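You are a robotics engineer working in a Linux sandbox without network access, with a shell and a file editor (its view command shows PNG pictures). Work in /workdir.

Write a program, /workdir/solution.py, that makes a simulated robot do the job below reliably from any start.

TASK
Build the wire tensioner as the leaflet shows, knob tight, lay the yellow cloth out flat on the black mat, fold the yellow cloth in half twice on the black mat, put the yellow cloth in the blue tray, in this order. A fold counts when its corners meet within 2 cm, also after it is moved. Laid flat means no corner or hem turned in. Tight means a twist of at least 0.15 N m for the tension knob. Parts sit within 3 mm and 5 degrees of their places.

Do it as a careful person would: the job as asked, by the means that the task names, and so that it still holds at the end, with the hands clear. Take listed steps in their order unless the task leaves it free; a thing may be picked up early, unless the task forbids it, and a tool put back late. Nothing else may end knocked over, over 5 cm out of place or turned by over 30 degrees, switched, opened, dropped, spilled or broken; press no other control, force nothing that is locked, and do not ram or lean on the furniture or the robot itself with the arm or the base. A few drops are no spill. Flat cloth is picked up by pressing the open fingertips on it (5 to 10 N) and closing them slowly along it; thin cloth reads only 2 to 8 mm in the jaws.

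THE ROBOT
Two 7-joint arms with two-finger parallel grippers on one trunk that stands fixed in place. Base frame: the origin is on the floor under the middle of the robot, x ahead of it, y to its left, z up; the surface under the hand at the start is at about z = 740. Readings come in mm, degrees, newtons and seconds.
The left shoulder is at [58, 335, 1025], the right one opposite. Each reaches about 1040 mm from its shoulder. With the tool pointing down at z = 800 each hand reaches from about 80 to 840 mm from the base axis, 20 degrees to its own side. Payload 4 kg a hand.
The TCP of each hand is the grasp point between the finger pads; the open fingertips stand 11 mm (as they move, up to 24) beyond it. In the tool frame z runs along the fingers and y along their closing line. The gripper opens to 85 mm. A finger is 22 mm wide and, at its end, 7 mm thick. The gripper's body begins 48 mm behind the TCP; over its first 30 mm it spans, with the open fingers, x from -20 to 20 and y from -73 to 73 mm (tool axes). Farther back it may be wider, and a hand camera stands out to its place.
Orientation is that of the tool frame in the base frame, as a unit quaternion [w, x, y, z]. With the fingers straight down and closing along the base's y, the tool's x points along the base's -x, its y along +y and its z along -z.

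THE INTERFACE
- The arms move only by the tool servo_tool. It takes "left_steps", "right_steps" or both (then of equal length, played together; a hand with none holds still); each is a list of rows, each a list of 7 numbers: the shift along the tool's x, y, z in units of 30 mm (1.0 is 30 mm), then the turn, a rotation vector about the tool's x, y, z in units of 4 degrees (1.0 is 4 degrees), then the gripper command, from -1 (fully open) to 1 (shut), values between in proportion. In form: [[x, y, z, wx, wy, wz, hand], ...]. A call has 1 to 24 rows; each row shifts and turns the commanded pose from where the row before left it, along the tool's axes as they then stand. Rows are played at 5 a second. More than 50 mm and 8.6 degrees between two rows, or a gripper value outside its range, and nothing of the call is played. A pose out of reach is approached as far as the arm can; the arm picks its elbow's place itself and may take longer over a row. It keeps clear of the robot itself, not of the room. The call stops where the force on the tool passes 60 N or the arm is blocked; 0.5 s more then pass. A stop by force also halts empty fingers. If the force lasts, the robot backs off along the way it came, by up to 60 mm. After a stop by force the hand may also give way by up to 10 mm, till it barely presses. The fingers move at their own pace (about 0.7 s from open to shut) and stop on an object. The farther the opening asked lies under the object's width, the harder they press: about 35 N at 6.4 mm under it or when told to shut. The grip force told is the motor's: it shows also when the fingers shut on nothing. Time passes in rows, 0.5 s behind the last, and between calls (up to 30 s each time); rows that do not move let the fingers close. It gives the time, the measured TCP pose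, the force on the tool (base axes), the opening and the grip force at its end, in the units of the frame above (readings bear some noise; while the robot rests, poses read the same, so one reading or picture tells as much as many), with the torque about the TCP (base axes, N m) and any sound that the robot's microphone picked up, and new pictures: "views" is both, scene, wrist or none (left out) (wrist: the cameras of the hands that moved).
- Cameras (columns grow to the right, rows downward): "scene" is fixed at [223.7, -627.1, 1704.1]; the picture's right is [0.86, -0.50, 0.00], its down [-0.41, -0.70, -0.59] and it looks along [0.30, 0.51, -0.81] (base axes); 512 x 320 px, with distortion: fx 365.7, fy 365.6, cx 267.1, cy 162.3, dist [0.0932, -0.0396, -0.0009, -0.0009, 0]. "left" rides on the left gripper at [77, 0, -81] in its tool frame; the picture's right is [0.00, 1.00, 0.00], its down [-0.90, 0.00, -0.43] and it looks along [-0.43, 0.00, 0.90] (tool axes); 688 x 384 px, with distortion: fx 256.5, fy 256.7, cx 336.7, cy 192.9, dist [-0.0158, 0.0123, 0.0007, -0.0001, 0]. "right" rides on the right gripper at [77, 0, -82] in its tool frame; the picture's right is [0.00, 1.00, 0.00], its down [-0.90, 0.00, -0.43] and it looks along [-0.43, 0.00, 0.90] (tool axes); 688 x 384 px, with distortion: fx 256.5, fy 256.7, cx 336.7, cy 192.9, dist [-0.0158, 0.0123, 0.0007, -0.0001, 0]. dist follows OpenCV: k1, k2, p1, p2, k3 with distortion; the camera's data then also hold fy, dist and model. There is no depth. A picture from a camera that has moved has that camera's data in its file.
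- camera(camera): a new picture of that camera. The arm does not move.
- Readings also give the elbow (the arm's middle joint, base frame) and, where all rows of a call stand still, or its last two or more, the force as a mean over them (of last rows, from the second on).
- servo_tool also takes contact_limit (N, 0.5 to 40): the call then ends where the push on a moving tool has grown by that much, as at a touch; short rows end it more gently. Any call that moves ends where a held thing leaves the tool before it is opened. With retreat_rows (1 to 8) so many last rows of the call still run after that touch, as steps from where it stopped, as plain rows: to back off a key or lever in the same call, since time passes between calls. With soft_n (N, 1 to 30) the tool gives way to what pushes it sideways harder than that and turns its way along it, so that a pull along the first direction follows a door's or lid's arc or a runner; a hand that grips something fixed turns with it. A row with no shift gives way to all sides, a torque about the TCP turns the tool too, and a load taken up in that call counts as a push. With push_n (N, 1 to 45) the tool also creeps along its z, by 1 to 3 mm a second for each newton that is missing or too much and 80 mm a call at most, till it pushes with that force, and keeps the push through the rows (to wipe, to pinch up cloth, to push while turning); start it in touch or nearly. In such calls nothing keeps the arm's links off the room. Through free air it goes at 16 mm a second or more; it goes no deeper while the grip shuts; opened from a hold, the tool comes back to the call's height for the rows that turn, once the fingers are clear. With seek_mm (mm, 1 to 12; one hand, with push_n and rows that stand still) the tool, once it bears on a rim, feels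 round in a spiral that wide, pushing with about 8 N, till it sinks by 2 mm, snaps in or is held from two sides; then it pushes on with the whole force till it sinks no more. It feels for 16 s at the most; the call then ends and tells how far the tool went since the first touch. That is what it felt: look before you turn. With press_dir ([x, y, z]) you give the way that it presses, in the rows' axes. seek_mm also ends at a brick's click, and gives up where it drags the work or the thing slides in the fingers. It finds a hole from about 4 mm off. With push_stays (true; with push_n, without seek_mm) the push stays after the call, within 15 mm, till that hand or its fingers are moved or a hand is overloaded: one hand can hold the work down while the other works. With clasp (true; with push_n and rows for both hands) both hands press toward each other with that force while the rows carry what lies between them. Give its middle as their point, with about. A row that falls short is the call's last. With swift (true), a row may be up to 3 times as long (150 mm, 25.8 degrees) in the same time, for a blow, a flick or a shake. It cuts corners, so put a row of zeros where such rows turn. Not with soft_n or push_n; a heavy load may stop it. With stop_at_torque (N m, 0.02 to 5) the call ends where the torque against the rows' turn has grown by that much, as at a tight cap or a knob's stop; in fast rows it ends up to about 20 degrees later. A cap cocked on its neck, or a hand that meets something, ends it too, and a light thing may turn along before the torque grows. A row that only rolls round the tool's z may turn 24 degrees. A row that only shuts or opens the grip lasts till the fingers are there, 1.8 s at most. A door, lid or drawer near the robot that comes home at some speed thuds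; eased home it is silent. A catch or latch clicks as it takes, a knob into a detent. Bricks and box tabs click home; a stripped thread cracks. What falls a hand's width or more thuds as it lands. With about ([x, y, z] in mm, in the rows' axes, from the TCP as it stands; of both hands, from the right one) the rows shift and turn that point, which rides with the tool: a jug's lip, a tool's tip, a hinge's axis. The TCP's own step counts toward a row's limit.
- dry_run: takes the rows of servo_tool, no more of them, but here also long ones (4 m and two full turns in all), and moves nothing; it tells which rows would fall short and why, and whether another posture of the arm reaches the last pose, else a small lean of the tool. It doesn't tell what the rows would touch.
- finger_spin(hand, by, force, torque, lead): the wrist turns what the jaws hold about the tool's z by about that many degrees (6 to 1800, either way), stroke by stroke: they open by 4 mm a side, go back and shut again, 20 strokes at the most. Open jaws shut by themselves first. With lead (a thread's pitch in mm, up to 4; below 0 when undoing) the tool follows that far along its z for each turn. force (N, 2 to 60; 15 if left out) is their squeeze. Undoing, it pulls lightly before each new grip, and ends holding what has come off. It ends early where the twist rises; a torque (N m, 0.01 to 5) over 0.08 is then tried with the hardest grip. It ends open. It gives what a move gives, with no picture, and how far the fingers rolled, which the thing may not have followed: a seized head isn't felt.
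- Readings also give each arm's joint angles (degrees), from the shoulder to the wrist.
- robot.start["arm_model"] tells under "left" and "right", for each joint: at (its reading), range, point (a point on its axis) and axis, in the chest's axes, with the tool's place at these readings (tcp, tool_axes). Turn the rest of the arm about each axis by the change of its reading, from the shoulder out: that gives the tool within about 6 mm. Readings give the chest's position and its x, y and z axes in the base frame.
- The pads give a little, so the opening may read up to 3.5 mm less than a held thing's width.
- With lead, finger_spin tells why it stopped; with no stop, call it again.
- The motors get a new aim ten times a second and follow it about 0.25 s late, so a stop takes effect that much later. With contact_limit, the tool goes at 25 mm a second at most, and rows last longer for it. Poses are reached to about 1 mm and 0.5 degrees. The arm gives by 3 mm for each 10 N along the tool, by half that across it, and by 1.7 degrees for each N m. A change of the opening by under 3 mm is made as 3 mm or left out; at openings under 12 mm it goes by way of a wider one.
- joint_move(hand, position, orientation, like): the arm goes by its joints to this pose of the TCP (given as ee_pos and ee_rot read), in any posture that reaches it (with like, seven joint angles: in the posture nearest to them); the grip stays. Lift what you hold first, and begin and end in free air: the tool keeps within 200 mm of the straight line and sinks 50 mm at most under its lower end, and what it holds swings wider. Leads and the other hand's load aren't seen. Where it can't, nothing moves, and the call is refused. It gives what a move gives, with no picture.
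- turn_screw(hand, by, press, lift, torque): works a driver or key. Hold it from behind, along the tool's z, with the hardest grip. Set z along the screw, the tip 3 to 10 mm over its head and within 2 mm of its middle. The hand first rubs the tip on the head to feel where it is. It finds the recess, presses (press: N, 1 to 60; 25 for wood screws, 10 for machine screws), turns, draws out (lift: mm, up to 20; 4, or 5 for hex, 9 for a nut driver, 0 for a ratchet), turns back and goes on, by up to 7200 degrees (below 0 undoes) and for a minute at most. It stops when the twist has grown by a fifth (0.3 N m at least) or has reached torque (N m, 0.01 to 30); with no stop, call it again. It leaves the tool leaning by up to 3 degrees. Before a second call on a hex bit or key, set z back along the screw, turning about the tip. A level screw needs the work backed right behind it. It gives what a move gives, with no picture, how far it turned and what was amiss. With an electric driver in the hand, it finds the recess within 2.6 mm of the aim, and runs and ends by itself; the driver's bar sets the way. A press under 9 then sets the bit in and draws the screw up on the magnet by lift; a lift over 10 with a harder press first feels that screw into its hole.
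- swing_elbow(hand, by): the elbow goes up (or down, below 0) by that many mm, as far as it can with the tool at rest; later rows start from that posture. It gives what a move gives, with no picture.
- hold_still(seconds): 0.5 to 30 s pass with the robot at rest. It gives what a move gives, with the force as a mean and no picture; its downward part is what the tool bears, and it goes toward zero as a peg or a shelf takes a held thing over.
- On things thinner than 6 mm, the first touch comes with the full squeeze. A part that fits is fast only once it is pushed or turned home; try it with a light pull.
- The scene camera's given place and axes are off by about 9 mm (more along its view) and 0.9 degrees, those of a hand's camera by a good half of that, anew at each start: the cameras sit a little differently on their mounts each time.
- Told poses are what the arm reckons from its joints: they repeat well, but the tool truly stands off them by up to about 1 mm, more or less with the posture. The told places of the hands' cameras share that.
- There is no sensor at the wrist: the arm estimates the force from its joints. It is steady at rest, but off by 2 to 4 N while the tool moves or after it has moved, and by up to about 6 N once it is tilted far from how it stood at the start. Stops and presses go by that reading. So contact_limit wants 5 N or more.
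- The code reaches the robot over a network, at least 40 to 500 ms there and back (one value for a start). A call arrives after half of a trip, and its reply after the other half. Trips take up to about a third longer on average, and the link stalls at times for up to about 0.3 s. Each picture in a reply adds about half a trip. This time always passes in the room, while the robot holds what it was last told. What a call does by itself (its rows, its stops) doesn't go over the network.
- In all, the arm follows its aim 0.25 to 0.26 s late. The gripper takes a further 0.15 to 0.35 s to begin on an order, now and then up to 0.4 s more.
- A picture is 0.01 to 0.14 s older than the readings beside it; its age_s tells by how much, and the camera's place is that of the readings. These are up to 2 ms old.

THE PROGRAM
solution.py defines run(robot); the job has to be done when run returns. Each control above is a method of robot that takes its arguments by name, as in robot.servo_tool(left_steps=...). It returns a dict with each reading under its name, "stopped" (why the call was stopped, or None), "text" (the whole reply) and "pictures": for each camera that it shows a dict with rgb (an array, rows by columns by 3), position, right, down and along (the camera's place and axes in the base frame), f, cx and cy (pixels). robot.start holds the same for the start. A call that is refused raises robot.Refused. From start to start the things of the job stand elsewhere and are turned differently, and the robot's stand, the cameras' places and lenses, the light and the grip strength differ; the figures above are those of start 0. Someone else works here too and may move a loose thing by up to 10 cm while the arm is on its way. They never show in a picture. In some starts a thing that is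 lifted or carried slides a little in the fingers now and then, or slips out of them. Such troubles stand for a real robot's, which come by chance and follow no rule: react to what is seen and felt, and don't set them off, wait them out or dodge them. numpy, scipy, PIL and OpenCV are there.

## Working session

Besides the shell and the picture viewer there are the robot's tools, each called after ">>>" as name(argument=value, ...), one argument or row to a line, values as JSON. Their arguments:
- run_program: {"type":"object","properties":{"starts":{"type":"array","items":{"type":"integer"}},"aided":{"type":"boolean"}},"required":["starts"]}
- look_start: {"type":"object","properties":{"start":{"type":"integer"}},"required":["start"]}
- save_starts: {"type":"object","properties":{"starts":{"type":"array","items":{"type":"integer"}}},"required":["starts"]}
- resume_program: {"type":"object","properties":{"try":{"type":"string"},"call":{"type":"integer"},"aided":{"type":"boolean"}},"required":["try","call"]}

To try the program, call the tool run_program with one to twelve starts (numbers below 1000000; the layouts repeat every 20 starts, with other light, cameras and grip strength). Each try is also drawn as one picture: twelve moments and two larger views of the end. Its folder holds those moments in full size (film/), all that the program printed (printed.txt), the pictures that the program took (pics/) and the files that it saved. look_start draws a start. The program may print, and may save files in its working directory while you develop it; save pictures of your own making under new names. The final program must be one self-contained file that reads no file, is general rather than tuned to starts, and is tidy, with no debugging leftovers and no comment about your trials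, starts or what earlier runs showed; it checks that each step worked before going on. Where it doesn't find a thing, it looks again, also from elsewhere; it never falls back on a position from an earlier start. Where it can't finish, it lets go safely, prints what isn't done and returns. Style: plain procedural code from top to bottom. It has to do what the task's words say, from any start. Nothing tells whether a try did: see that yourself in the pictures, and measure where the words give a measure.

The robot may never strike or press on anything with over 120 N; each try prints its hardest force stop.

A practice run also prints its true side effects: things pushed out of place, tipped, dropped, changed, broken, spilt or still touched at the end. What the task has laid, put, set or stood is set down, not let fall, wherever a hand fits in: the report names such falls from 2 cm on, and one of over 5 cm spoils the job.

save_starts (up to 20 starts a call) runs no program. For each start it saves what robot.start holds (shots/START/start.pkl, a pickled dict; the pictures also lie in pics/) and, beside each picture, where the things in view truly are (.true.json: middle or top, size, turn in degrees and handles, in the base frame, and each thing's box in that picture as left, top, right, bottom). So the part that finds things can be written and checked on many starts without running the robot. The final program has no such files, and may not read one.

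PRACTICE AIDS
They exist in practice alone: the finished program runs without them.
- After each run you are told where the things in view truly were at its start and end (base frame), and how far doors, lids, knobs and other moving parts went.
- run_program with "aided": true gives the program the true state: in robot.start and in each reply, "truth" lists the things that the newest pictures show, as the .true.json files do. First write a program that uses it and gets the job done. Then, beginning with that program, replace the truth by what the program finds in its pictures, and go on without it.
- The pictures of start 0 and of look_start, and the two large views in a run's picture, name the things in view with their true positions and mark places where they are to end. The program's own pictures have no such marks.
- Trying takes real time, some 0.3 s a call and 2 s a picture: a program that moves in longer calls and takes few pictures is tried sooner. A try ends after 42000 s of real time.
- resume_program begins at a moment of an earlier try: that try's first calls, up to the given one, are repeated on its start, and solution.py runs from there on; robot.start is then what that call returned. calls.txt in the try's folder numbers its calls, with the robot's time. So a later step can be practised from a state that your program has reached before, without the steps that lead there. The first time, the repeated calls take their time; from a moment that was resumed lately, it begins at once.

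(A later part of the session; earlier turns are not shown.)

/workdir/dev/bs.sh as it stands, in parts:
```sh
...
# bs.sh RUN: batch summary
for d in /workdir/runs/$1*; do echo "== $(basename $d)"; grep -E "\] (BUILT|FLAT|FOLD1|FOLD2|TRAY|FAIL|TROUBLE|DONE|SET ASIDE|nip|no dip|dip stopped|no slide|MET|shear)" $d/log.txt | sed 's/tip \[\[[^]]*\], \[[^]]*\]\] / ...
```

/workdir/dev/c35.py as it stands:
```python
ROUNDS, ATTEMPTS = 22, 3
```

```bash
cd /workdir/dev; grep -n "def rest" -A8 p*.py; grep -n "rest(" dbg.py cl.py c35.py c45.py | head; python3 strip.py /workdir/solution.py; for s in 109 97 86 81 106 104; do echo == $s; grep -E "corner|hover|taken| up | in |opened|risen|down|g35|g18|g0|back|landed|VIEW" ../runs/107_start$s/log.txt | sed 's/np.float64//g' | cut -c1-150; done
```

```text
p1_core.py:246:def rest(seconds=0.5):
p1_core.py-247-    return note(bot.hold_still(seconds=seconds))
p1_core.py-248-
p1_core.py-249-
p1_core.py-250-def park_pose(hand):
p1_core.py-251-    return pose_at([380, 430 * SIDE[hand]], 1060, 90 * SIDE[hand])
p1_core.py-252-
p1_core.py-253-
p1_core.py-254-def reset_posture(hand):
undefined: []
unused: ['rest']
long lines: [220, 879, 1480, 1887, 1995, 2081, 2128] lines 2234
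== 109
[151|197|s26] VIEW [[523, 140, 743], [427, -16, 743], [408, -237, 743], [569, -8, 743]] 0.5 793.0 [85.1, 85.1]
[187|280|s28] VIEW [[435, 193, 743], [352, -93, 743], [578, -141, 743], [485, 135, 745]] 0.61 777.0 [85.1, 85.1]
[223|353|s30] VIEW [[587, 114, 743], [296, 121, 743], [259, -89, 743], [471, -43, 743]] 0.71 775.0 [85.1, 84.8]
== 97
[84|79|s20] !! stopped in row 3 (left hand): the held thing left the tool; the commanded pose is now the measured one
[116|159|s24] VIEW [[528, 106, 743], [379, -10, 743], [423, -219, 759], [595, -32, 743]] 0.51 792.0 [85.2, 85.2]
[151|241|s26] VIEW [[473, 151, 747], [294, -40, 743], [619, -95, 747], [510, 148, 743]] 0.68 777.0 [85.2, 85.2]
[181|302|s28] VIEW [[588, 198, 743], [298, 192, 745], [310, -126, 743], [505, -111, 743]] 0.86 766.0 [85.2, 85.2]
== 86
[100|85|s20] !! stopped in row 3 (left hand): the held thing left the tool; the commanded pose is now the measured one
[134|157|s24] VIEW [[728, 216, 743], [454, 150, 743], [559, -96, 753], [655, 101, 743]] 0.59 779.0 [85.1, 85.1]
[167|231|s26] VIEW [[382, 259, 743], [393, 41, 743], [636, -49, 755], [680, 234, 743]] 0.79 781.0 [84.9, 85.1]
[198|291|s28] VIEW [[636, 316, 743], [464, 273, 744], [391, -35, 743], [688, -21, 743]] 0.82 782.0 [85.1, 85.1]
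== 81
[107|130|s22] !! stopped in row 14 (left hand): the held thing left the tool; the commanded pose is now the measured one
[156|233|s28] VIEW [[497, 198, 743], [416, 69, 743], [402, -145, 743], [589, 74, 743]] 0.49 776.0 [85.1, 85.1]
[190|315|s30] VIEW [[444, 244, 744], [365, -12, 744], [567, -109, 743], [457, 170, 743]] 0.57 776.0 [85.1, 85.1]
[223|394|s32] VIEW [[293, 200, 743], [295, -66, 743], [608, -63, 744], [571, 230, 743]] 0.8 776.0 [85.1, 84.8]
== 106
[106|90|s20] !! stopped in row 4 (left hand): the held thing left the tool; the commanded pose is now the measured one
[130|131|s22] !! stopped in row 9 (left hand): the held thing left the tool; the commanded pose is now the measured one
[185|249|s28] VIEW [[511, 200, 743], [525, 18, 743], [586, 25, 743], [719, 77, 745]] 0.43 785.0 [85.3, 85.3]
[226|338|s30] VIEW [[708, 267, 743], [410, 258, 748], [493, -22, 744], [684, -22, 743]] 0.79 786.0 [85.3, 85.3]
[267|425|s32] VIEW [[400, 266, 743], [400, -32, 743], [726, -35, 749], [725, 259, 746]] 0.98 755.0 [85.0, 85.3]
[271|428|s33] corner 2 own 3 missing 3.3 in -1 z 3
[276|431|s36] corner 0 own 1 missing 1.5 in -2 z 0
== 104
[99|119|s22] VIEW [[671, 164, 743], [378, 153, 743], [425, -100, 743], [530, 3, 743]] 0.56 794.0 [85.1, 85.1]
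[132|190|s24] VIEW [[318, 257, 743], [284, -34, 743], [616, -35, 743], [593, 243, 743]] 0.97 763.0 [85.1, 85.1]
[135|192|s25] corner 2 own 3 missing 13.4 in 14 z 0
[139|194|s27] corner 3 own 0 missing 9.3 in -1 z 0
[139|195|s28] corner 0 own 1 missing 1.2 in -1 z 0
[146|199|s29] hover corner [-14, 3, 1] hand [1, 1, 41] gap 56.0 opp [-428, 19] 0.97
[155|212|s31] taken corner [-22, 0, 1] hand [-22, -1, 1] gap 2.0 opp [-428, 19] 0.96
[158|217|s32] up corner [-40, 2, 23] hand [-40, 2, 26] gap 2.0 opp [-428, 19] 0.95
[160|223|s33] in corner [-111, -1, 4] hand [-111, -1, 7] gap 2.0 opp [-428, 19] 0.9
[162|227|s34] opened corner [-127, 5, 8] hand [-133, -1, 4] gap 44.8 opp [-428, 19] 0.85
[164|230|s35] risen corner [-126, 6, 8] hand [-134, -1, 40] gap 44.8 opp [-428, 19] 0.85
[168|233|s36] down corner [-126, 6, 8] hand [-137, 0, 5] gap 56.8 opp [-428, 19] 0.85
[171|237|s37] g35 corner [-121, 6, 9] hand [-137, 0, 5] gap 34.7 opp [-428, 19] 0.86
[187|264|s38] g18 corner [-130, 5, 8] hand [-137, 0, 5] gap 16.8 opp [-428, 19] 0.87
[190|270|s39] g0 corner [-136, 3, 15] hand [-136, 0, 5] gap 1.7 opp [-428, 19] 0.88
[193|276|s40] back corner [-55, 3, 56] hand [-55, 0, 45] gap 1.7 opp [-428, 19] 0.91
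[196|281|s41] landed corner [0, 3, 15] hand [0, 0, 5] gap 1.7 opp [-428, 19] 0.97
[198|285|s42] opened corner [10, 4, 1] hand [22, 0, 2] gap 44.8 opp [-428, 19] 0.97
[199|286|s43] risen corner [10, 4, 1] hand [22, 0, 37] gap 44.8 opp [-428, 19] 0.97
[204|289|s45] VIEW [[314, 259, 743], [284, -34, 743], [616, -34, 743], [610, 260, 743]] 0.97 762.0 [84.8, 85.1]
[213|294|s46] hover corner [8, -13, 1] hand [1, 0, 41] gap 56.0 opp [-411, -53] 0.97
[222|309|s48] taken corner [-10, 6, 0] hand [-21, 0, 2] gap 2.0 opp [-411, -53] 0.97
[224|314|s49] up corner [-24, 0, 22] hand [-38, 0, 29] gap 2.0 opp [-411, -53] 0.95
[227|319|s50] in corner [-96, 2, 7] hand [-110, 0, 7] gap 2.0 opp [-411, -53] 0.88
[229|323|s51] opened corner [-96, 0, 13] hand [-132, -1, 5] gap 45.1 opp [-417, -59] 0.87
[231|327|s52] risen corner [-96, -17, 39] hand [-132, -1, 40] gap 45.1 opp [-417, -59] 0.89
[235|334|s53] down corner [-112, -10, 13] hand [-133, 0, 5] gap 56.3 opp [-417, -59] 0.87
[237|339|s54] g35 corner [-128, -8, 9] hand [-133, 0, 5] gap 35.6 opp [-417, -59] 0.87
[239|343|s55] g18 corner [-139, -7, 4] hand [-133, 0, 6] gap 17.6 opp [-417, -59] 0.86
[246|359|s56] g0 corner [-151, -3, 5] hand [-133, 0, 5] gap 0.0 opp [-417, -59] 0.85
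[250|364|s57] back corner [-140, -3, 10] hand [-55, 0, 45] gap 0.0 opp [-417, -59] 0.87
[252|367|s58] landed corner [-140, -3, 10] hand [1, 0, 5] gap 0.0 opp [-417, -59] 0.87
[254|368|s59] opened corner [-140, -3, 10] hand [23, 0, 4] gap 45.1 opp [-417, -59] 0.87
[256|369|s60] risen corner [-140, -3, 10] hand [23, 1, 38] gap 45.1 opp [-417, -59] 0.87
[262|374|s62] VIEW [[402, 140, 752], [286, -38, 743], [624, -35, 743], [597, 260, 743]] 0.87 777.0 [85.1, 85.1]
```

>>> run_program(
  starts=[67,69],
)

```text
start 67: the program ran to its end; ended at 1733 s after 731 calls; force stops 0; side effects: none; picture: runs/108_start67/film.png
truly, at the start (base frame, mm): tensioner foot middle [486.0, -234.0, 791.0], turned 132.0 degrees; pressure disc middle [556.0, -361.0, 744.0], turned -122.0 degrees; felt pad middle [447.0, -463.0, 745.0], turned -173.0 degrees; felt pad middle [431.0, -367.0, 745.0], turned 151.0 degrees; pressure disc middle [716.0, -202.0, 744.0], turned 176.0 degrees; buffer sleeve middle [775.0, -232.0, 751.0], turned 165.0 degrees; thrust collar middle [585.0, -473.0, 744.0], turned -74.0 degrees; tension knob middle [659.0, -416.0, 748.0], turned 99.0 degrees; yellow cloth middle [771.0, 382.0, 760.0], its own corners [[839.0, 426.0, 781.0], [742.0, 486.0, 745.0], [679.0, 346.0, 776.0], [781.0, 289.0, 745.0]], 24% lying open; black mat top [595.0, 50.0, 742.0], turned -90.0 degrees; tray top [502.0, 408.0, 744.0], turned -91.0 degrees; blue tray middle [502.0, 408.0, 752.0], turned -91.0 degrees; white tub middle [770.0, 383.0, 760.0], turned -115.0 degrees
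truly, at the end (base frame, mm): tensioner foot middle [487.0, -234.0, 791.0], turned 134.0 degrees; pressure disc middle [487.0, -234.0, 766.0], turned -127.0 degrees; felt pad middle [487.0, -234.0, 785.0], turned -170.0 degrees; felt pad middle [487.0, -234.0, 775.0], turned 152.0 degrees; pressure disc middle [487.0, -234.0, 794.0], turned 179.0 degrees; buffer sleeve middle [487.0, -234.0, 809.0], turned 169.0 degrees; tension knob middle [487.0, -234.0, 837.0], turned 42.0 degrees; yellow cloth middle [513.0, 418.0, 751.0], its own corners [[452.0, 330.0, 745.0], [455.0, 330.0, 746.0], [448.0, 331.0, 749.0], [458.0, 336.0, 753.0]], 27% lying open; black mat top [595.0, 50.0, 742.0], turned -90.0 degrees; blue tray middle [501.0, 408.0, 752.0], turned -91.0 degrees

start 69: the program ran to its end; ended at 2988 s after 1303 calls; force stops 0; side effects: none; picture: runs/108_start69/film.png
truly, at the start (base frame, mm): tensioner foot middle [307.0, -328.0, 793.0], turned -114.0 degrees; pressure disc middle [574.0, -379.0, 744.0], turned -83.0 degrees; felt pad middle [567.0, -441.0, 745.0], turned 128.0 degrees; felt pad middle [344.0, -442.0, 745.0], turned 28.0 degrees; pressure disc middle [482.0, -363.0, 744.0], turned -120.0 degrees; buffer sleeve middle [570.0, -521.0, 751.0], turned -25.0 degrees; thrust collar middle [432.0, -520.0, 744.0], turned 115.0 degrees; tension knob middle [344.0, -547.0, 748.0], turned 75.0 degrees; yellow cloth middle [635.0, 286.0, 760.0], its own corners [[691.0, 345.0, 781.0], [583.0, 381.0, 745.0], [553.0, 231.0, 776.0], [666.0, 198.0, 745.0]], 24% lying open; black mat top [445.0, -50.0, 742.0], turned -90.0 degrees; tray top [368.0, 315.0, 744.0], turned -93.0 degrees; blue tray middle [368.0, 315.0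, 752.0], turned -93.0 degrees; white tub middle [634.0, 287.0, 760.0], turned -102.0 degrees; tensioner leaflet middle [800.0, -455.0, 873.0], turned -80.0 degrees
truly, at the end (base frame, mm): tensioner foot middle [309.0, -326.0, 793.0], turned -113.0 degrees; pressure disc middle [309.0, -326.0, 767.0], turned -88.0 degrees; felt pad middle [308.0, -326.0, 776.0], turned 23.0 degrees; pressure disc middle [309.0, -326.0, 795.0], turned -124.0 degrees; buffer sleeve middle [309.0, -327.0, 810.0], turned -29.0 degrees; tension knob middle [309.0, -327.0, 838.0], turned 25.0 degrees; yellow cloth middle [370.0, 314.0, 753.0], its own corners [[303.0, 234.0, 750.0], [304.0, 237.0, 756.0], [295.0, 248.0, 745.0], [298.0, 241.0, 750.0]], 26% lying open; black mat top [445.0, -50.0, 742.0], turned -90.0 degrees; tray top [367.0, 315.0, 744.0], turned -93.0 degrees; blue tray middle [367.0, 315.0, 752.0], turned -93.0 degrees; white tub middle [633.0, 288.0, 760.0], turned -103.0 degrees
```

View /workdir/runs/108_start67/film.png

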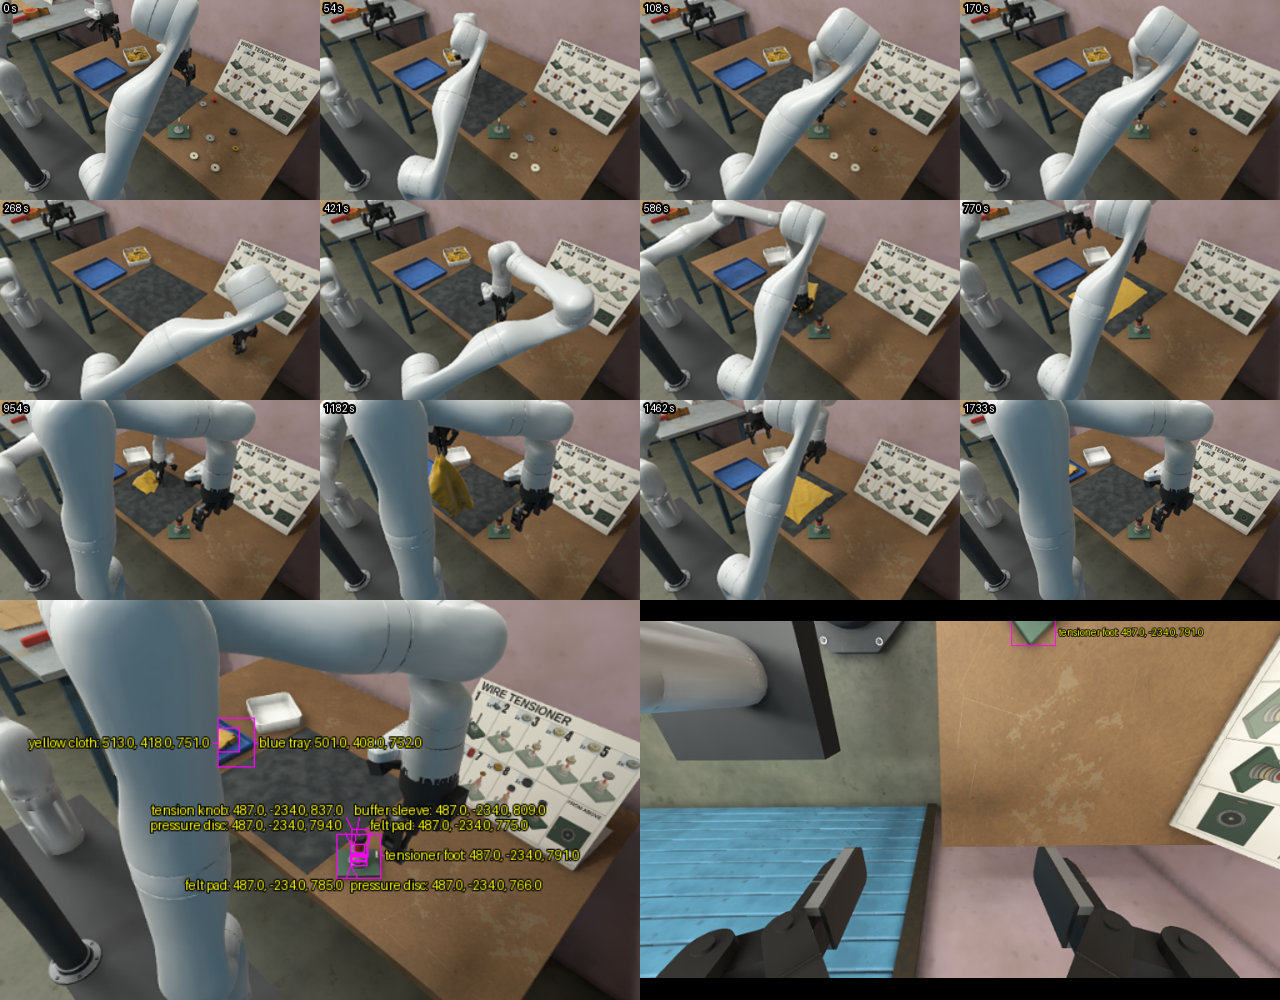

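```bash
cd /workdir/dev; mkdir -p old/ctx18; cp p[1-8]*.py cl.py dbg.py old/ctx18/; cp ../solution.py old/ctx18/final_108.py; python3 ep.py 104 105 106 | cut -c1-700
```

```text
87 B f f 47 D(0:26,2:27) 52 H(0:23,1:22) 96 R(3:58,2:55) 100  FLAT 150
87 T 25 T(1:56) 35 T(0:131) 47 H(1:58,3:61) 48 H(2:8,3:56) 77 R(2:10,1:12) 80 R(3:56,0:59) 98 P 100  FLAT 241
89 B f f 62 H(1:59,2:55) 89 R(0:57,3:38) 85 R(0:58,1:58) 97 P 100  FLAT 167
89 T 30 T(3:53) 36 T(1:21) 41 D(1:10,3:118) 37 D(1:10,3:106) 36 T(2:22) 39 D(2:29,0:27) 54 H(1:60,0:29) 76 R(1:58,2:58) 99  FLAT 273
90 B f f 60 D(0:24,2:23) 63 63 D(0:24,2:34) 63 H(0:54,1:60) 62 T(1:24) 58 D(1:26,3:25) 48 H(1:24,0:60) 70 H(3:57,0:60) 100  FLAT 277
90 T 28 T(0:53) T(1:65) T(0:316) 39 H(0:58,3:54) 81 R(0:57,1:58) 93 R(2:58,1:58) 94 P 99 P 99 <e3 in27 z0> 99 <e3 in13 z0> R(0:56,1:61) 94 R(1:56,2:60) 95 R(0:60,3:34) 95 P 99 <e3 in11 z0> 98 <e3 in10 z0> R(1:56,2:59) 94 R(1:58,0:55) 96 <e3 in6 z8> 97 P 100  FLAT 535
91 B f f 47 D(0:26,2:19) 46 H(3:59,2:29) 78 R(3:59,0:56) 96 P 100  FLAT 170
91 T 27 T(1:23) T(1:30) T(1:44) T(3:334) 37 T(0:24) 42 D(0:28,2:24) 53 H(0:29,1:36) 79 H(0:55,3:51) 88 H(0:54,1:66) 89 R(3:40,2:58) 94 <e1 in14 z0> 95 P 98 P 100  FLAT 415
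92 B f f 53 H(0:57,3:5) 75 R(0:57,1:56) 97 P 100  FLAT 143
92 F 27 T(3:183) 23 T(3:130) 20 T(3:19) 42 T(0:23) 54 D(0:24,2:25) 55 H(3:19,2:31) 94 <e3 in18 z1> 96 <e3 in20 z0> 59 H(0:29,1:59) 94 <e3 in-2 z6> 99 R(3:49,2:53) 98 H(0:56,1:60) 97 P 100 P 100 R(0:56,1:58) 100  FLAT 551
93 B f f f 55 H(0:58,1:58) 94 P 96 <e1 in42 z1> 58 H(3:60,2:58) 88 R(0:59,3:75) 96 P 100 P 100  FLAT 311
93 F 28 T(1:180) 24 T(2:24) 40 D(2:27,0:27) 60 H(3:46,0:54) 80 R(3:56,0:59) 95 P 100  FLAT 225
94 B f f 42 T(0:28) 48 D(0:24,2:28) 54 H(0:25,1:5) 89 R(3:56,2:54) 93 <e1 in13 z0> 94 P 100 P 100  FLAT 265
94 F 26 T(3:169) 22 T(1:128) 24 T(1:166) 21 T(1:12) 32 T(1:108) 38 T(0:25) 46 D(0:23,2:27) 43 H(1:61,2:23) 82 H(0:56,1:42) 93 <e1 in32 z0> 93 R(3:55,2:56) 95 <e1 in28 z0> 97 R(0:56,3:56) 95 P 100  FLAT 555
95 B f 62 D(0:25,2:25) 53 H(0:29,1:62) 77 H(2:55,1:60) 87 R(3:42,0:59) 98 P 99 R(2:55,1:58) 99 <e3 in17 z0> 99 <e3 in22 z0> 100 <e3 in-1 z0> 100 R(1:58,0:62) 98 P 100 <e3 in-1 z10> 100  FLAT 499
95 F 28 T(1:111) 24 T(3:109) 21 T(3:121) 41 T(0:21) 52 D(0:22,2:25) 52 H(0:21,1:63) 29 T(2:65) 31 T(3:33) 27 T(3:54) 34 T(0:39) 29 T(2:25) 34 D(2:28,0:27) 52 H(1:57,0:50) 37 D(2:27,0:24) 50 H(1:58,0:24) 68 H(1:56,2:54) 97 <e3 in11 z26> 99 P 100 P 100 R(0:62,3:59)  TROUBLE 692
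96 B f 59 T(1:26) 51 D(1:29,3:26) 53 H(2:59,3:25) 94 <e1 in10 z6> 100 P 100 <e1 in10 z6> 65 H(0:26,3:60) 96 <e1 in10 z10> 64 H(3:57,2:60) 96 <e1 in11 z5> 65 H(3:62,2:59) 85 H(0:30,3:57) 92 <e3 in-1 z1> <e1 in10 z4> 99 P 100 <e1 in10 z7> 100 <e1 in12 z4> 98 R(1:43,2:60) 95 <e1 in10 z5> 95 H(0:59,3:59) 95 R(0:57,1:53)  TROUBLE 985
97 B f f f 69 H(0:55,1:59) 99 <e3 in13 z0> 92 <e3 in55 z14> 94 <e3 in53 z16> 96 R(1:56,2:58) 99 <e3 in12 z0> 99 <e3 in-0 z0> 100 <e3 in11 z0> 77 R(1:61,2:60) 89 <e3 in9 z0> <e2 in-1 z0> 89 <e2 in-2 z12> 79 R(0:53,3:56) 97 P 100  FLAT 646
97 T 27 T(1:46) 42 T(0:82) 32 T(0:19) 36 T(2:19) 43 D(2:10,0:26) 44 H(3:58,1:13) 77 H(2:58,1:59) 76 R(2:56,3:60) 92 <e1 in29 z0> 93 <e1 in29 z0> R(3:39,0:57) 91 <e1 in27 z0> 95 <e1 in16 z0> <e3 in9 z0> 84 R(2:55,3:55) 96 R(0:55,3:58) 94 <e1 in2 z12> 94 P 100  FLAT 654
98 B f f 48 D(0:25,2:27) 54 H(1:51,2:52) 92 P 100  FLAT 145
98 T 28 T(2:48) T(0:307) 33 T(1:51) 46 D(2:44,1:23) 62 H(2:54,1:63) 98 P 100  FLAT 201
99 B f f 48 D(0:26,2:21) 39 H(1:43,2:19) 59 D(0:24,2:19) 55 H(0:31,1:34) 83 R(2:46,3:57) 90 R(1:56,0:55) 98 P 100  FLAT 292
99 T 26 T(1:51) T(0:279) 29 T(0:26) 42 D(0:23,2:17) 51 H(0:20,1:60) 89 H(3:40,0:20) 87 R(2:49,1:55) 96 P 98 P 100  FLAT 281
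00 B f f 44 T(0:28) 41 D(0:29,2:20) 56 H(3:60,2:22) 90 R(0:57,1:60) 98 P 100  FLAT 214
00 T 29 T(3:27) T(1:26) T(1:20) T(1:13) T(1:20) T(1:34) 36 H(3:38,0:54) 48 T(1:24) 46 D(1:26,3:22) 48 H(2:59,3:24) 78 R(1:59,2:56) 98  FLAT 337
00 F 28 T(2:191) 23 T(1:134) 28 T(3:99) 31 T(2:26) 38 D(2:27,0:22) 52 H(3:33,0:19) 93 R(2:54,3:61) 97 H(1:61,0:56) 99 P 100  FLAT 325
01 B f f 57 H(0:57,1:59) 32 T(0:51) 38 T(2:41) 48 D(2:43,0:27) 57 H(1:61,0:33) 74 R(1:58,2:54) 98 P 100  FLAT 277
02 B f f 64 H(0:56,1:61) 97 <e3 in27 z0> 100 R(1:58,2:58) 98 P 100  FLAT 246
04 B f f 54 H(0:56,1:60) 99 P 98 P 100 R(3:55,0:54) 98 P 100  FLAT 180
04 F 28 T(3:185) 23 T(1:88) 45 D(2:56,0:26) 63 H(1:58,0:21) 76 R(1:59,2:55) 97 P 100  FLAT 205
06 B f f f 60 H(0:56,1:59) 98 <e3 in27 z0> 64 H(1:59,2:55) 53 T(0:27) 57 D(0:22,2:24) 54 H(3:1,2:37) 68 H(0:48,1:62) 88 R(1:60,2:57) 88 R(1:63,2:58) 88 R(1:63,2:60) 87 R(1:63,2:58) 89 R(1:65,2:60) 88 R(1:63,2:58) 86 R(1:64,2:58) 87 R(1:62,2:59) 86 T(0:28) 40 D(0:27,2:26) 58 H(3:43,2:54) 81 R(0:57,1:24) 97 <e3 in3 z15> 97 P 100 P  TROUBLE 932
07 B f f 58 H(0:56,1:60) 98 P 100 P 100  FLAT 127
07 F 28 T(3:183) 19 T(2:137) 26 T(2:94) 21 T(3:86) 33 T(0:25) 50 D(0:25,2:28) 53 H(0:35,1:60) 79 R(3:40,2:55) 88 P 91 P 100 R(0:60,1:59) 96 P 100 P 100 <e3 in15 z0> 100 <e3 in3 z0> 100 <e3 in1 z0> 100 R(1:58,2:58) 99 <e3 in12 z0> 74 R(0:60,1:57) 97 P 100  FLAT 796
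07 F 28 T(3:176) 22 T(1:15) 22 T(3:155) 23 T(3:116) 42 T(0:25) 38 D(0:32,2:25) 55 H(3:56,2:50) 83 H(0:57,3:34) 83 R(0:56,3:32) 81 H(3:37,2:54) 79 T(2:20) 46 D(2:32,0:31) 54 T(0:26) 50 D(2:31,0:24) 53 T(2:22) 44 D(2:25,0:37) 51 H(2:34,3:17) 53 D(2:36,0:26) 52 T(0:26) 46 D(0:32,2:55) 41 H(3:51,2:31) 66 H(0:47,3:32)  TROUBLE 738
08 B f 63 H(0:56,1:59) 61 D(0:22,2:24) 48 H(1:32,2:32) 76 R(3:58,0:55) 99 <e1 in12 z0> 73 R(3:56,0:54) 98 P 100  FLAT 265
08 T 28 T(1:51) T(1:37) 28 T(1:121) 36 T(3:103) 45 T(0:27) 45 D(0:30,2:27) 45 H(0:30,1:27) 85 R(2:57,3:61) 19 T(2:26) T(2:21) T(2:9) T(2:4) T(2:5) T(2:11) T(2:19) T(2:25)  TROUBLE 539
09 B f f 52 H(0:58,1:57) 97 <e3 in25 z0> 98 <e3 in18 z0> 63 H(1:60,2:60) 94 <e3 in15 z0> 99 <e3 in14 z0> 98 R(0:57,1:56) 94 <e3 in18 z0> 95 R(2:55,1:59) 91 <e3 in19 z0> 91 R(1:57,0:58) 96 R(2:56,1:57) 98 R(1:55,0:58) 94 R(2:56,1:55) 95 R(1:57,0:58) 94 <e3 in39 z0> 59 T(0:22) 45 D(0:27,2:16) 52 H(3:10,2:16) 89 <e3 in18 z0> 52 D(0:24,2:24) 55 H(3:9,2:26)  TROUBLE 1098
10 B f 53 T(1:25) 63 T(3:22) 51 D(3:24,1:26) 52 H(0:58,1:24) 90 R(3:55,0:53) 98 P 100  FLAT 220
11 B f f 57 T(1:27) 50 D(1:27,3:25) 51 H(2:59,3:26) 96 P 98 P 100 <e1 in10 z5> 100 <e1 in9 z3> 100 P 100 <e1 in11 z4> 100 P 100 R(2:58,3:57) 95 <e1 in10 z4> 82 R(0:57,3:60) 95 <e1 in10 z4> 98 <e1 in11 z2> 100 <e1 in11 z2> 100 R(3:57,2:59) 97 <e1 in12 z4> 100 <e1 in10 z8> 99 <e1 in12 z1> 100 R(0:58,3:59) 94 <e1 in11 z3>  TROUBLE 1075
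```

```bash
cd /workdir/dev; cat p7_fold.py
```

```text
# ---------------------------------------------------------------- folding the cloth

STRIP_TURN, SHEAR = 10.0, -6.5
FACE_LEAN = 44.0
LAND = (36.5, 35.0)
MEET = 19.0


def slide_off(hands, way):
    """Open the tilted jaws, the lower fingers staying where they are, and draw them back from the cloth."""
    steps = {}
    for hand in hands:
        upward = float(np.sign(axes_of(arm[hand]["pose"])[:2, 1] @ -way))
        rows = [(upward * 4, 0, 10), (upward * 4, 0, 18), (upward * 4, 0, 26)] + [(0, 0, 26)] * 2 + [(0, -8, 26)] * 8
        steps[hand + "_steps"] = [[0.0, y / 30, z / 30, 0.0, 0.0, 0.0, grip_for(gap)] for y, z, gap in rows]
        arm[hand]["grip"] = grip_for(26)
    note(bot.servo_tool(**steps))


def corners_to_fold(outline):
    """The flat cloth's corners, named as they will lie once its long sides run from right to left."""
    return np.roll(corners_of(outline), int(full_sides(outline)[0] == LONG_SIDE), 0)


def shear_of(corners):
    """How far the far hem lies to the left of the near one."""
    return (corners[1:3].mean(0) - corners[[0, 3]].mean(0)) @ unit(corners[2:].sum(0) - corners[:2].sum(0))


def square_up(outline):
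    """Stretch the flat cloth along a diagonal till it has the slight shear with which its layers will meet. Returns its outline.

    Some of the stretch springs back at once, and some when the cloth is lifted."""
    aim = SHEAR - 0.4 * max(shear_of(corners_to_fold(outline)), 0)
    for spring in (3, 8, 11):
        corners = corners_to_fold(outline)
        excess = shear_of(corners) - aim
        log("shear", round(shear_of(corners), 1), round(spring, 1), round(tshear(), 1), *flatness())
        if -4 < excess < 3:
            break
        ends = sorted(corners[[3, 1]] if excess > 0 else corners[[2, 0]], key=lambda end: -end[1])
        outward = unit(ends[0] - ends[1])
        press_and_draw({hand: end - 20 * SIDE[hand] * outward for hand, end in zip(HANDS, ends)},
                       {hand: min(0.65 * abs(excess) + spring, 22) * SIDE[hand] * outward for hand in HANDS}, 12)
        outline = look_at_mat()
        tlog("VIEW")
        if outline is None:
            break
    else: log("shear", round(shear_of(corners_to_fold(outline)), 1), 0, round(tshear(), 1), *flatness())
    return outline


def first_fold(outline):
    """Pinch up the middles of the short hems and trail the doubled cloth down, its crease toward the robot."""
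    corners = corners_to_fold(outline)
    middles = {"left": corners[2:].mean(0), "right": corners[:2].mean(0)}
    across = unit(middles["left"] - middles["right"])
    along = heading(bearing(across) - 90)
    pinches = {hand: dict(pinch_from(middle - 10 * SIDE[hand] * across - PINCH_GAP / 2 * along, along, 0.5),
                          yaw=90 * SIDE[hand] + bearing(along)) for hand, middle in middles.items()}
    if not pinch_up(pinches):
        return False
    _, half, _, yaws = held_pair()
    way, hanging, (mat_x, mat_y) = heading(180 + STRIP_TURN), SHORT_SIDE / 2 - 17, world["mat"]["middle"]
    right_end = min(max(mat_y - 190, world["foot"]["middle"][1] + 120), mat_y + 185 - LONG_SIDE)
    end = np.array([max(440, mat_x - 140), right_end + LONG_SIDE / 2])
    stations = [pair_poses(end - back * way, half + 4, STRIP_TURN, height, yaws, height < 50, lean_toward(way, -tilt))
                for back, height, tilt in ((hanging + 30, hanging - 12, 12), (65, 45, 25), (30, 16, 25), (0, 5, 25))]
    if not lift_pair(end - (hanging + 100) * way, STRIP_TURN, hanging + 18, 4):
        return False
    tsee("hang")
    if not carry(stations, 22):
        return False
    slide_off(HANDS, way)
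    return True


def free_corner(near, outward):
    """Look from outside at the left end of the doubled cloth. Returns its far corner, or None."""
    arm["left"]["grip"] = -1.0
    travel("left", viewing_pose(near + 110 * outward, world["table"] + 270, bearing(outward), 45), over_stud(), step=48, within=15)
    outline = cloth_in([shoot("left")], near, 150)
    return None if outline is None else outline[np.argmax(outline @ heading(bearing(outward) - 45))]


def slide_to_corner(corner, top, far):
    """Put the left hand's open jaws over the hem that rises from a corner to its top, slide down it and shut them near the corner.

    Returns whether they hold both layers."""
    inward, yaw = heading(bearing(far) - 90), bearing(far) + 180
    foot = with_z(corner, world["mat_z"] + 3)
    hem, fingers = unit(top - foot), unit([*inward, -1 / np.tan(np.radians(FACE_LEAN))])
    closing = unit(np.cross(hem, fingers))
    axes = np.column_stack([np.cross(closing, fingers), closing, fingers])

    def on_hem(gap, depth=28):
        return pose_from(foot + 53 / hem[2] * hem - 12 * closing + (depth - tip_reach(gap)) * fingers, axes, yaw)

    def at_corner(gap):
        return finger_pose(corner - 22 * far + 24 * inward, 8, gap, yaw, lean_toward(inward, FACE_LEAN), -inward)

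    arm["left"]["grip"] = grip_for(70)
    if not (go("left", on_hem(70, -65), on_hem(70, -30)) and go("left", on_hem(70), step=8)):
        log("under missed", on_hem(70), arm["left"]["pose"], arm["left"]["joints"])
        return False
    tlayers("under", "left")
    work_jaws("left", on_hem, [70, 60, 50, 40, 30, 30])
    if not go("left", at_corner(30), step=6):
        log("slide missed", at_corner(30), arm["left"]["pose"], arm["left"]["joints"])
        return False
    tlayers("slid", "left")
    work_jaws("left", at_corner, [30, 20, 10, 0, 0, 0])
    tlayers("shut", "left")
    return 1.55 < arm["left"]["gap"] < 12


def take_corner(free, creased):
    """Raise the crease's left end with the right hand, so that the left hand can take the free corner by its faces.

    Returns whether it holds both layers there. If not, both hands have let go."""
    far = unit(free - creased)
    inward, yaw = heading(bearing(far) - 90), bearing(far) - 90
    spot, shift = creased + 12 * inward + 22 * far, 23 * far + 22 * inward
    raised = tip_pose("right", spot + shift, 105, yaw, lean=lean_toward(far, 22) + lean_toward(inward, -20))
    park("left")
    held = take_folded_edge("right", spot, far, yaw, 44, 2)
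    if held and carry([{"right": raised}], 12) and arm["right"]["gap"] > 1.3:
        corner = free_corner(free - 30 * far - 20 * inward, -inward)
        tlayers("raised", None)
        if corner is not None and distance(corner, free) < 80:
            if slide_to_corner(corner, with_z(creased + shift + 22 * far, world["mat_z"] + 105), far):
                return True
            slide_off(["left"], -inward)
            park("left")
    if held:
        go("right", tip_pose("right", spot - 11 * far, 12, yaw), step=12)
    set_jaws({"right": 44})
    return False


def corner_below(near, far, way):
    """The lower layers' far corner, as the left camera sees it past the fingers that hold the upper ones."""
    yellow, _, places = yellow_in(shoot("left"), near, 50, world["mat_z"] + 2)
    points = places[largest(opened(yellow, 1) & ((places - fingertips("left")) @ way > 15) & (within_rectangle(places, world["mat"]) > -8))]
    log("below", near, len(points) and points[np.argmax(points @ (far + way))])
    return points[np.argmax(points @ (far + way))] if len(points) > 100 else near


def second_fold(outline):
    """Turn the left half of the doubled cloth over onto the right half, corner on corner. Returns whether it got there."""
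    corners = corners_of(outline)
    world["bottom corner"] = corners[1]
    if not take_corner(corners[2], corners[3]):
        return False
    corner, far, span = corners[1], unit(corners[1] - corners[0]), distance(*corners[1:3]) - 40
    way, yaw = heading(bearing(far) - 90), bearing(far) + 180

    def over(back, height, lean):
        return tip_pose("left", corner - LAND[0] * far - (LAND[1] + back) * way, height, yaw, lean=lean_toward(way, lean))

    def both_over(back, height, lean, apart):
        return {"left": over(back, height, lean),
                "right": tip_pose("right", corner - (LAND[0] + apart) * far - (LAND[1] + back - 5) * way, height + 5 + 0.5 * lean,
                                  yaw - 270, lean=lean_toward(way, -20) + lean_toward(far, 9 + 0.3 * lean))}

    arc = ((0.85, 65, 25, 85), (0.68, 88, 15, 85), (0.42, 100, 5, 88), (0.22, 65, 0, 94), (0.08, 28, 0, 104))
    if not carry([both_over(share * span, *rest_of_it) for share, *rest_of_it in arc], 15, ["left"]):
        return False
    corner = corner_below(corner, far, way)
    carry([both_over(0.08 * span, *arc[-1][1:])], 8, ["left"])
    tlayers("both", "right")
    set_jaws({"right": 35})
    go("right", at_height("right", arm["right"]["pose"][2] + 60))
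    park("right")
    corner = corner_below(corner, far, way)
    tlayers("over", None)
    landed = over(0, 9, -12)
    if not carry([{"left": over(5, 20, -8)}, {"left": landed}], 10):
        return False
    place, lean = fingertips("left"), landed[4:]
    world["bottom corner"] = corner_below(corner, far, way) - 3.5 * far - 4 * way
    tlayers("lean", None)
    work_jaws("left", lambda gap: finger_pose(place, 0.2 * gap, gap, yaw, lean, -way), [0, 10, 20, 30, 30])
    tlayers("opened", "left")
    go("left", *(finger_pose(place + on * way, height, 30, yaw, lean, -way) for on, height in ((20, 27), (25, 70))), step=10)
    return True


def is_folded(outline, sides, play):
    """Whether the outline is a rectangle of this depth and width, so that no layer stands out from the others."""
    if outline is None:
        return False
    excess = sides_of(outline) - np.tile(sides, 2)
    log("folded?", excess, round(area_of(outline) / np.prod(sides), 3), round(deepest_dent(outline), 1), corners_show(outline, 9))
    return np.all(np.abs(excess) < np.tile(play, 2)) and 0.86 < area_of(outline) / np.prod(sides) < 1.2


def is_strip(outline):
    return is_folded(outline, (150, 340), (12, 18))


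def is_packet(outline):
    return is_folded(outline, (160, 160), (32, 32))


def corner_views(hand, corner, outward):
    """Three close pictures of a corner: one from straight above, and one aslant from outside each of its hems."""
    middle, side = middle_yaw(hand, corner), heading(bearing(outward) + 90)
    yaw, tall, pictures = middle + wrap(bearing(-outward) - middle), foot_obstacles()[1] + [(world["leaflet"], -35)], []
    arm[hand]["grip"] = 1.0
    for offset in (12 * outward, 95 * outward + 85 * side, 95 * outward - 85 * side):
        spots = [corner + share * offset - CAMERA_OFFSET * outward for share in (1, 0.85, 0.7, 0.5, 0.3, 0)]
        spot = next((xy for xy in spots if room_for_hand(xy, yaw, 0, [], tall) > 12), spots[-1])
        travel(hand, pose_at(spot, world["table"] + 68, yaw), over_stud(), step=48)
        pictures.append(shoot(hand))
    return pictures


def hem_starts(picture, middle):
    """For the pixels round a middle, how clearly a hem runs from each both down to the left and down to the right."""
    shade = np.log(cv2.getRectSubPix(np.float32(picture["rgb"] @ [1, 0.5, 0]), (161, 161), tuple(middle)) + 15)
    dv, du, dvv, duv, duu = (ndimage.gaussian_filter(shade, 0.9, order) for order in ((1, 0), (0, 1), (2, 0), (1, 1), (0, 2)))
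    du, dv = (slope - ndimage.median_filter(slope, 15) for slope in (du, dv))
    grain, clearest = np.median(np.abs(duu + dvv)[90:130, 60:100]) + 1e-4, {-1: 0, 1: 0}
    for side in clearest:
        for slant in range(22, 73, 5):
            v, u = heading(side * slant)
            across = np.hypot(v * du - u * dv, 1.5 * (v * v * duu - 2 * u * v * duv + u * u * dvv))
            line = np.tanh(np.maximum(across - 2 * np.abs(u * du + v * dv) - grain, 0) / (3 * grain))
            ray = cv2.line(np.zeros((51, 51)), *(np.int32(16 * (25 + reach * np.array([u, v]))) for reach in (2, 24)), 1, shift=4)
            clearest[side] = np.maximum(clearest[side], cv2.filter2D(np.float32(line), -1, ray / ray.sum()))
    return np.minimum(*clearest.values())


def tips_seen(hand, corner, outward):
    """Look closely at a corner of the folded cloth. Returns the outermost tips there and, last, the top layer's."""
    centre = with_z(corner - 10 * outward, world["mat_z"])
    points, yellow, clear, rows = centre + np.moveaxis(np.mgrid[-45:45, -45:45, 0:45], 0, -1), True, 0, 0
    for picture in corner_views(hand, corner, outward):
        middle, pixels = project(picture, centre + (0, 0, 10)).round(), project(picture, points)
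        red, _, blue = np.moveaxis(sample(blur(np.float32(picture["rgb"]), 0.6), pixels), -1, 0)
        yellow = yellow & (red - blue > 0.3 * (red + blue) + 6)
        clear = clear + sample(hem_starts(picture, middle), pixels - middle + 80) / 3
        rows = rows + (pixels - middle)[..., 1] / 3
    ranks = [np.where(largest(yellow), points @ [*heading(bearing(outward) + turn), -0.25], -np.inf) for turn in (-30, 0, 30)]
    ranks.append(np.where(ndimage.binary_dilation(yellow, iterations=2) & (clear > 0.65), clear + 0.02 * rows, clear - 9))
    return points.reshape(-1, 3)[[np.argmax(rank) for rank in ranks]]


def spread_of(points):
    return np.linalg.norm(points[:, None] - points, axis=-1).max()


def pat(hand, corner, outward):
    """Brush the shut fingers outward just over a corner's raised tips and press them down."""
    press = fit_hand(hand, {"at": corner - 24 * outward, "line": bearing(outward), "gap": 0}, 0, corner - 90 * outward)
    if press and hover({hand: dict(press, at=corner - 90 * outward)}, 60):
        poses = [tip_pose(hand, corner - back * outward, height, press["yaw"]) for back, height in ((85, 28), (55, 19), (26, 16), (24, 2))]
        go(hand, *poses[:-1], step=8)
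        lower(hand, poses[-1], 4, 6)
    else: log("no pat", press)


def settled_tips(hand, outline, which):
    """The tips at one of the folded cloth's corners, after a pat if they stand up, and the directions in which its hems run out."""
    corners = corners_of(outline)
    outward = outward_at(corners, which)
    park(HANDS[hand == "left"])
    tips = tips_seen(hand, corners[which], outward)
    for _ in range(2):
        if spread_of(tips) > MEET - 3 and np.ptp(tips[:, 2]) > 8:
            tlayers("PAT%d" % spread_of(tips), None)
            pat(hand, tips[1, :2], outward)
            tips = tips_seen(hand, tips[1, :2], outward)
    tlayers("TIPS%d" % spread_of(tips), None)
    return tips, np.array([heading(bearing(outward) + turn) for turn in (45, -45)])


def corners_meet(tips, hems):
    """Whether these tips lie close to each other and to the bottom corner, which the upper layers cover."""
    bottom = with_z(((tips[:, :2] @ hems.T).max(0) - world["covered"]) @ hems, tips[:, 2].min())
    log("MET", apart()["max"], "seen", round(spread_of(tips), 1), "with bottom", round(spread_of(np.vstack([tips, bottom])), 1), "covered", world["covered"], "bottom err", tbottom(bottom, hems))
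    return spread_of(np.vstack([tips, bottom])) < MEET


# ---------------------------------------------------------------- putting the cloth in the tray

TRAY_SIDES, TRAY_RIM = np.array([220.0, 240.0]), 25.0
OVERHANG, CREEP = 33.0, 1.5


def tray_in(picture, centre, half):
    """The blue tray's rim in this picture, or None."""
    rgb, valid, origin = top_view(picture, centre, half, world["table"] + TRAY_RIM, 2.0)
    red, _, blue = np.moveaxis(np.log(blur(rgb, 0.8) + 4), -1, 0)
    wooden = valid & (red - blue > 0.2)
    if not wooden.any():
        return None
    labels, count = ndimage.label(closed(opened(valid & (blue - red > np.median((blue - red)[wooden]) + 0.78), 1), 5))
    for label in range(1, count + 1):
        tray = rectangle_of(labels == label, origin, 2.0)
        if np.abs(np.sort(tray["sides"]) - TRAY_SIDES).max() < 25:
            return tray
    return None


def find_tray():
    """Look over the table for the blue tray, and then at it from straight above. Returns it and that picture."""
    arm["left"]["grip"] = -1.0
    for spot in ((-70, 370), (60, 480), (-140, 500), (60, 280), (0, 600)):
        xy = world["mat"]["middle"] + spot
        for _ in range(3):
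            travel("left", viewing_pose(xy + (0, 70), world["table"] + 400, 90, 20), over_stud(), step=48, within=15)
            picture = shoot("left")
            tray = tray_in(picture, xy, 360)
            log("tray", tray)
            if tray is None:
                break
            if distance(tray["middle"], xy) < 50:
                return tray, picture
            xy = tray["middle"]
    raise Trouble("the blue tray was not found")


def look_down_on(xy):
    """A picture from the left camera, from straight above a place near the table's edge."""
    arm["left"]["grip"] = -1.0
    travel("left", viewing_pose(xy, world["table"] + 280, 60, 15), over_stud(), step=48, within=15)
    return shoot("left")


def find_edge():
    """The spot on the table's near edge, in front of the mat, at which the left hand has room to lean along that edge."""
    mat = world["mat"]
    ahead, left = heading(mat["yaw"]), heading(mat["yaw"] + 90)
    spot = mat["middle"] - mat["sides"][0] / 2 * ahead + min(15, 50 - mat["middle"][1]) * left
    picture = look_down_on(spot - 60 * left)
    places = spot - np.arange(6, 120, 0.5)[:, None, None] * ahead - np.arange(0, 120, 2)[:, None] * left
    red, _, blue = np.median(sample(np.float32(picture["rgb"]), project(picture, with_z(places, world["table"]))), axis=1).T
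    beyond = red - blue < 0.6 * np.median((red - blue)[:20])
    log("edge", places[np.argmax(beyond), 0], (red - blue)[:80:6].round())
    if beyond[:20].any() or not beyond.any():
        raise Trouble("the table's edge was not found")
    edge = places[np.argmax(beyond), 0]
    world["rims"] = np.vstack([world["rims"], edge + np.arange(-300, 300, 5)[:, None] * left])
    return edge


def slide_to_edge(outline, which, edge):
    """Press the fingertips on the folded cloth near one of its corners and slide it till that corner juts out over the table's edge."""
    corners, ahead = corners_of(outline), heading(world["mat"]["yaw"])
    hem = bearing(corners[which] - corners[which - 1])
    axes = np.array([heading(hem), heading(hem - 90)])
    corner = (outline[np.linalg.norm(outline - corners[which], axis=1) < 25] @ axes.T).max(0) @ axes
    turn = wrap(world["mat"]["yaw"] - 95 - hem)
    overhang = OVERHANG + 0.6 * world["covered"][1]
    spot, goal = corner + 81 * heading(hem + 130), edge - overhang * ahead + 81 * heading(hem + turn + 130)
    press = fit_hand("left", {"at": spot, "line": hem, "gap": 50}, turn, goal + 70 * ahead)
    if press and hover({"left": press}, 40):
        lower("left", tip_pose("left", spot, -4, press["yaw"], level=True), 5, 7)
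        first = arm["left"]["pose"]
        last = pose_at(goal, first[2], first[3] + turn)
        follow({"left": [first] * 3 + [pose_at(0.2 * spot + 0.8 * goal, *last[2:4]), last]}, 18, push_n=6)
        DBG["far"] += turn; DBG["holder"] = "left"; tlayers("slid", "left")
    else: log("no slide", press)


def take_overhang(corner, edge):
    """Dip the lower finger beside the table's edge, bring it up under the corner that juts out and shut the jaws on its faces."""
    ahead, left, yaw = heading(world["mat"]["yaw"]), heading(world["mat"]["yaw"] + 90), world["mat"]["yaw"] + 180
    hem = edge - 17.5 * ahead + ((corner - edge) @ left) * left

    def under(depth, height, gap=70):
        return finger_pose(hem + depth * left, height, gap, yaw, lean_toward(left, FACE_LEAN), -left)

    arm["left"]["grip"] = grip_for(70)
    if not travel("left", under(-18, 25), over_stud(), step=48):
        log("no dip", arm["left"]["pose"], arm["left"]["joints"])
        return False
    if lower("left", under(-18, -36), 5, 14) and miss("left", under(-18, -36)) > 12:
        log("dip stopped", arm["left"]["pose"], arm["left"]["force"])
        return False
    tlayers("down", "left")
    go("left", under(24, -36), step=6)
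    tlayers("under", "left")
    go("left", under(33, 6), step=5)
    tlayers("up", "left")
    work_jaws("left", lambda gap: under(33, 6, gap), [70, 60, 50, 40, 30, 20, 10, 0, 0, 0])
    tlayers("shut", "left")
    return arm["left"]["gap"] > 2


def left_behind(edge):
    """Whether the right camera, looking in under the lifted corners, sees a layer still lying at the table's edge."""
    arm["right"]["grip"] = -1.0
    travel("right", viewing_pose(edge + (240, -230), world["table"] + 270, -48, -12), over_stud(), step=48, within=15)
    yellow = yellow_in(shoot("right"), edge + (22, 32), 14, world["mat_z"])[0]
    tlayers("behind%.2f" % yellow.mean(), None)
    park("right")
    return yellow.mean() > 0.4


def lay_in_tray(tray, edge):
    """Let the folded cloth hang from its four corners and trail it down across the tray's floor. Returns whether it got there."""
    start, here, diagonal = fingertips("left"), arm["left"]["pose"], heading(world["mat"]["yaw"] + 40)
    places = [(start + on * diagonal, height) for on, height in ((24, 70), (65, 150), (110, 235))] + [(tray["middle"] + (50, -310), 235)]
    lifting = [{"left": tip_pose("left", xy, height, here[3], lean=here[4:])} for xy, height in places]
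    if not carry(lifting[:1], 18) or left_behind(edge) or not carry(lifting[1:], 18):
        return False
    seen = tray_in(shoot("left"), tray["middle"], 300)
    log("tray again", seen); tlayers("hang", None)
    if seen and distance(seen["middle"] + (0, 7), tray["middle"]) > 16:
        tray = dict(seen, middle=seen["middle"] + (0, 7))
    way, yaw, inward = heading(tray["yaw"] - 126), tray["yaw"] + 195, heading(tray["yaw"] + 105)
    end = tray["middle"] + 67 * heading(tray["yaw"] - 140)
    laying = [tip_pose("left", end - back * way, height, yaw, lean=lean_toward(inward, lean))
              for back, height, lean in ((160, 235, 55), (140, 172, 52), (70, 88, 46), (20, 30, 40), (0, 4, 37))]
    if not carry([{"left": pose} for pose in laying], 20):
        return False
    tlayers("laid", "left")
    work_jaws("left", lambda gap: finger_pose(end, 0, gap, yaw, laying[-1][4:], -inward), [0, 8, 16, 24, 24])
    tlayers("opened", "left")
    go("left", arm["left"]["pose"] + [*(58 * heading(tray["yaw"] - 138)), 3, 0, 0, 0], step=6)
    tlayers("off", "left")
    return True


def put_in_tray(outline):
    """Take the folded cloth by its free corners at the table's edge and lay it in the tray. Returns whether it got there."""
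    park("right")
    tray, edge = find_tray()[0], find_edge()
    slide_to_edge(outline, 1, edge)
    for _ in range(3):
        outline = cloth_in([look_down_on(edge)], edge, 260)
        tlayers("over", None)
        if outline is None or distance(corners_of(outline)[0], edge) > 120:
            break
        corner = corners_of(outline)[0]
        log("corner", corner - edge)
        if ((outline - edge) @ heading(world["mat"]["yaw"])).min() > 0:
            slide_to_edge(outline, 0, edge)
        elif take_overhang(corner, edge):
            return lay_in_tray(tray, edge)
        else:
            slide_off(["left"], heading(world["mat"]["yaw"] - 90))
    return False
```

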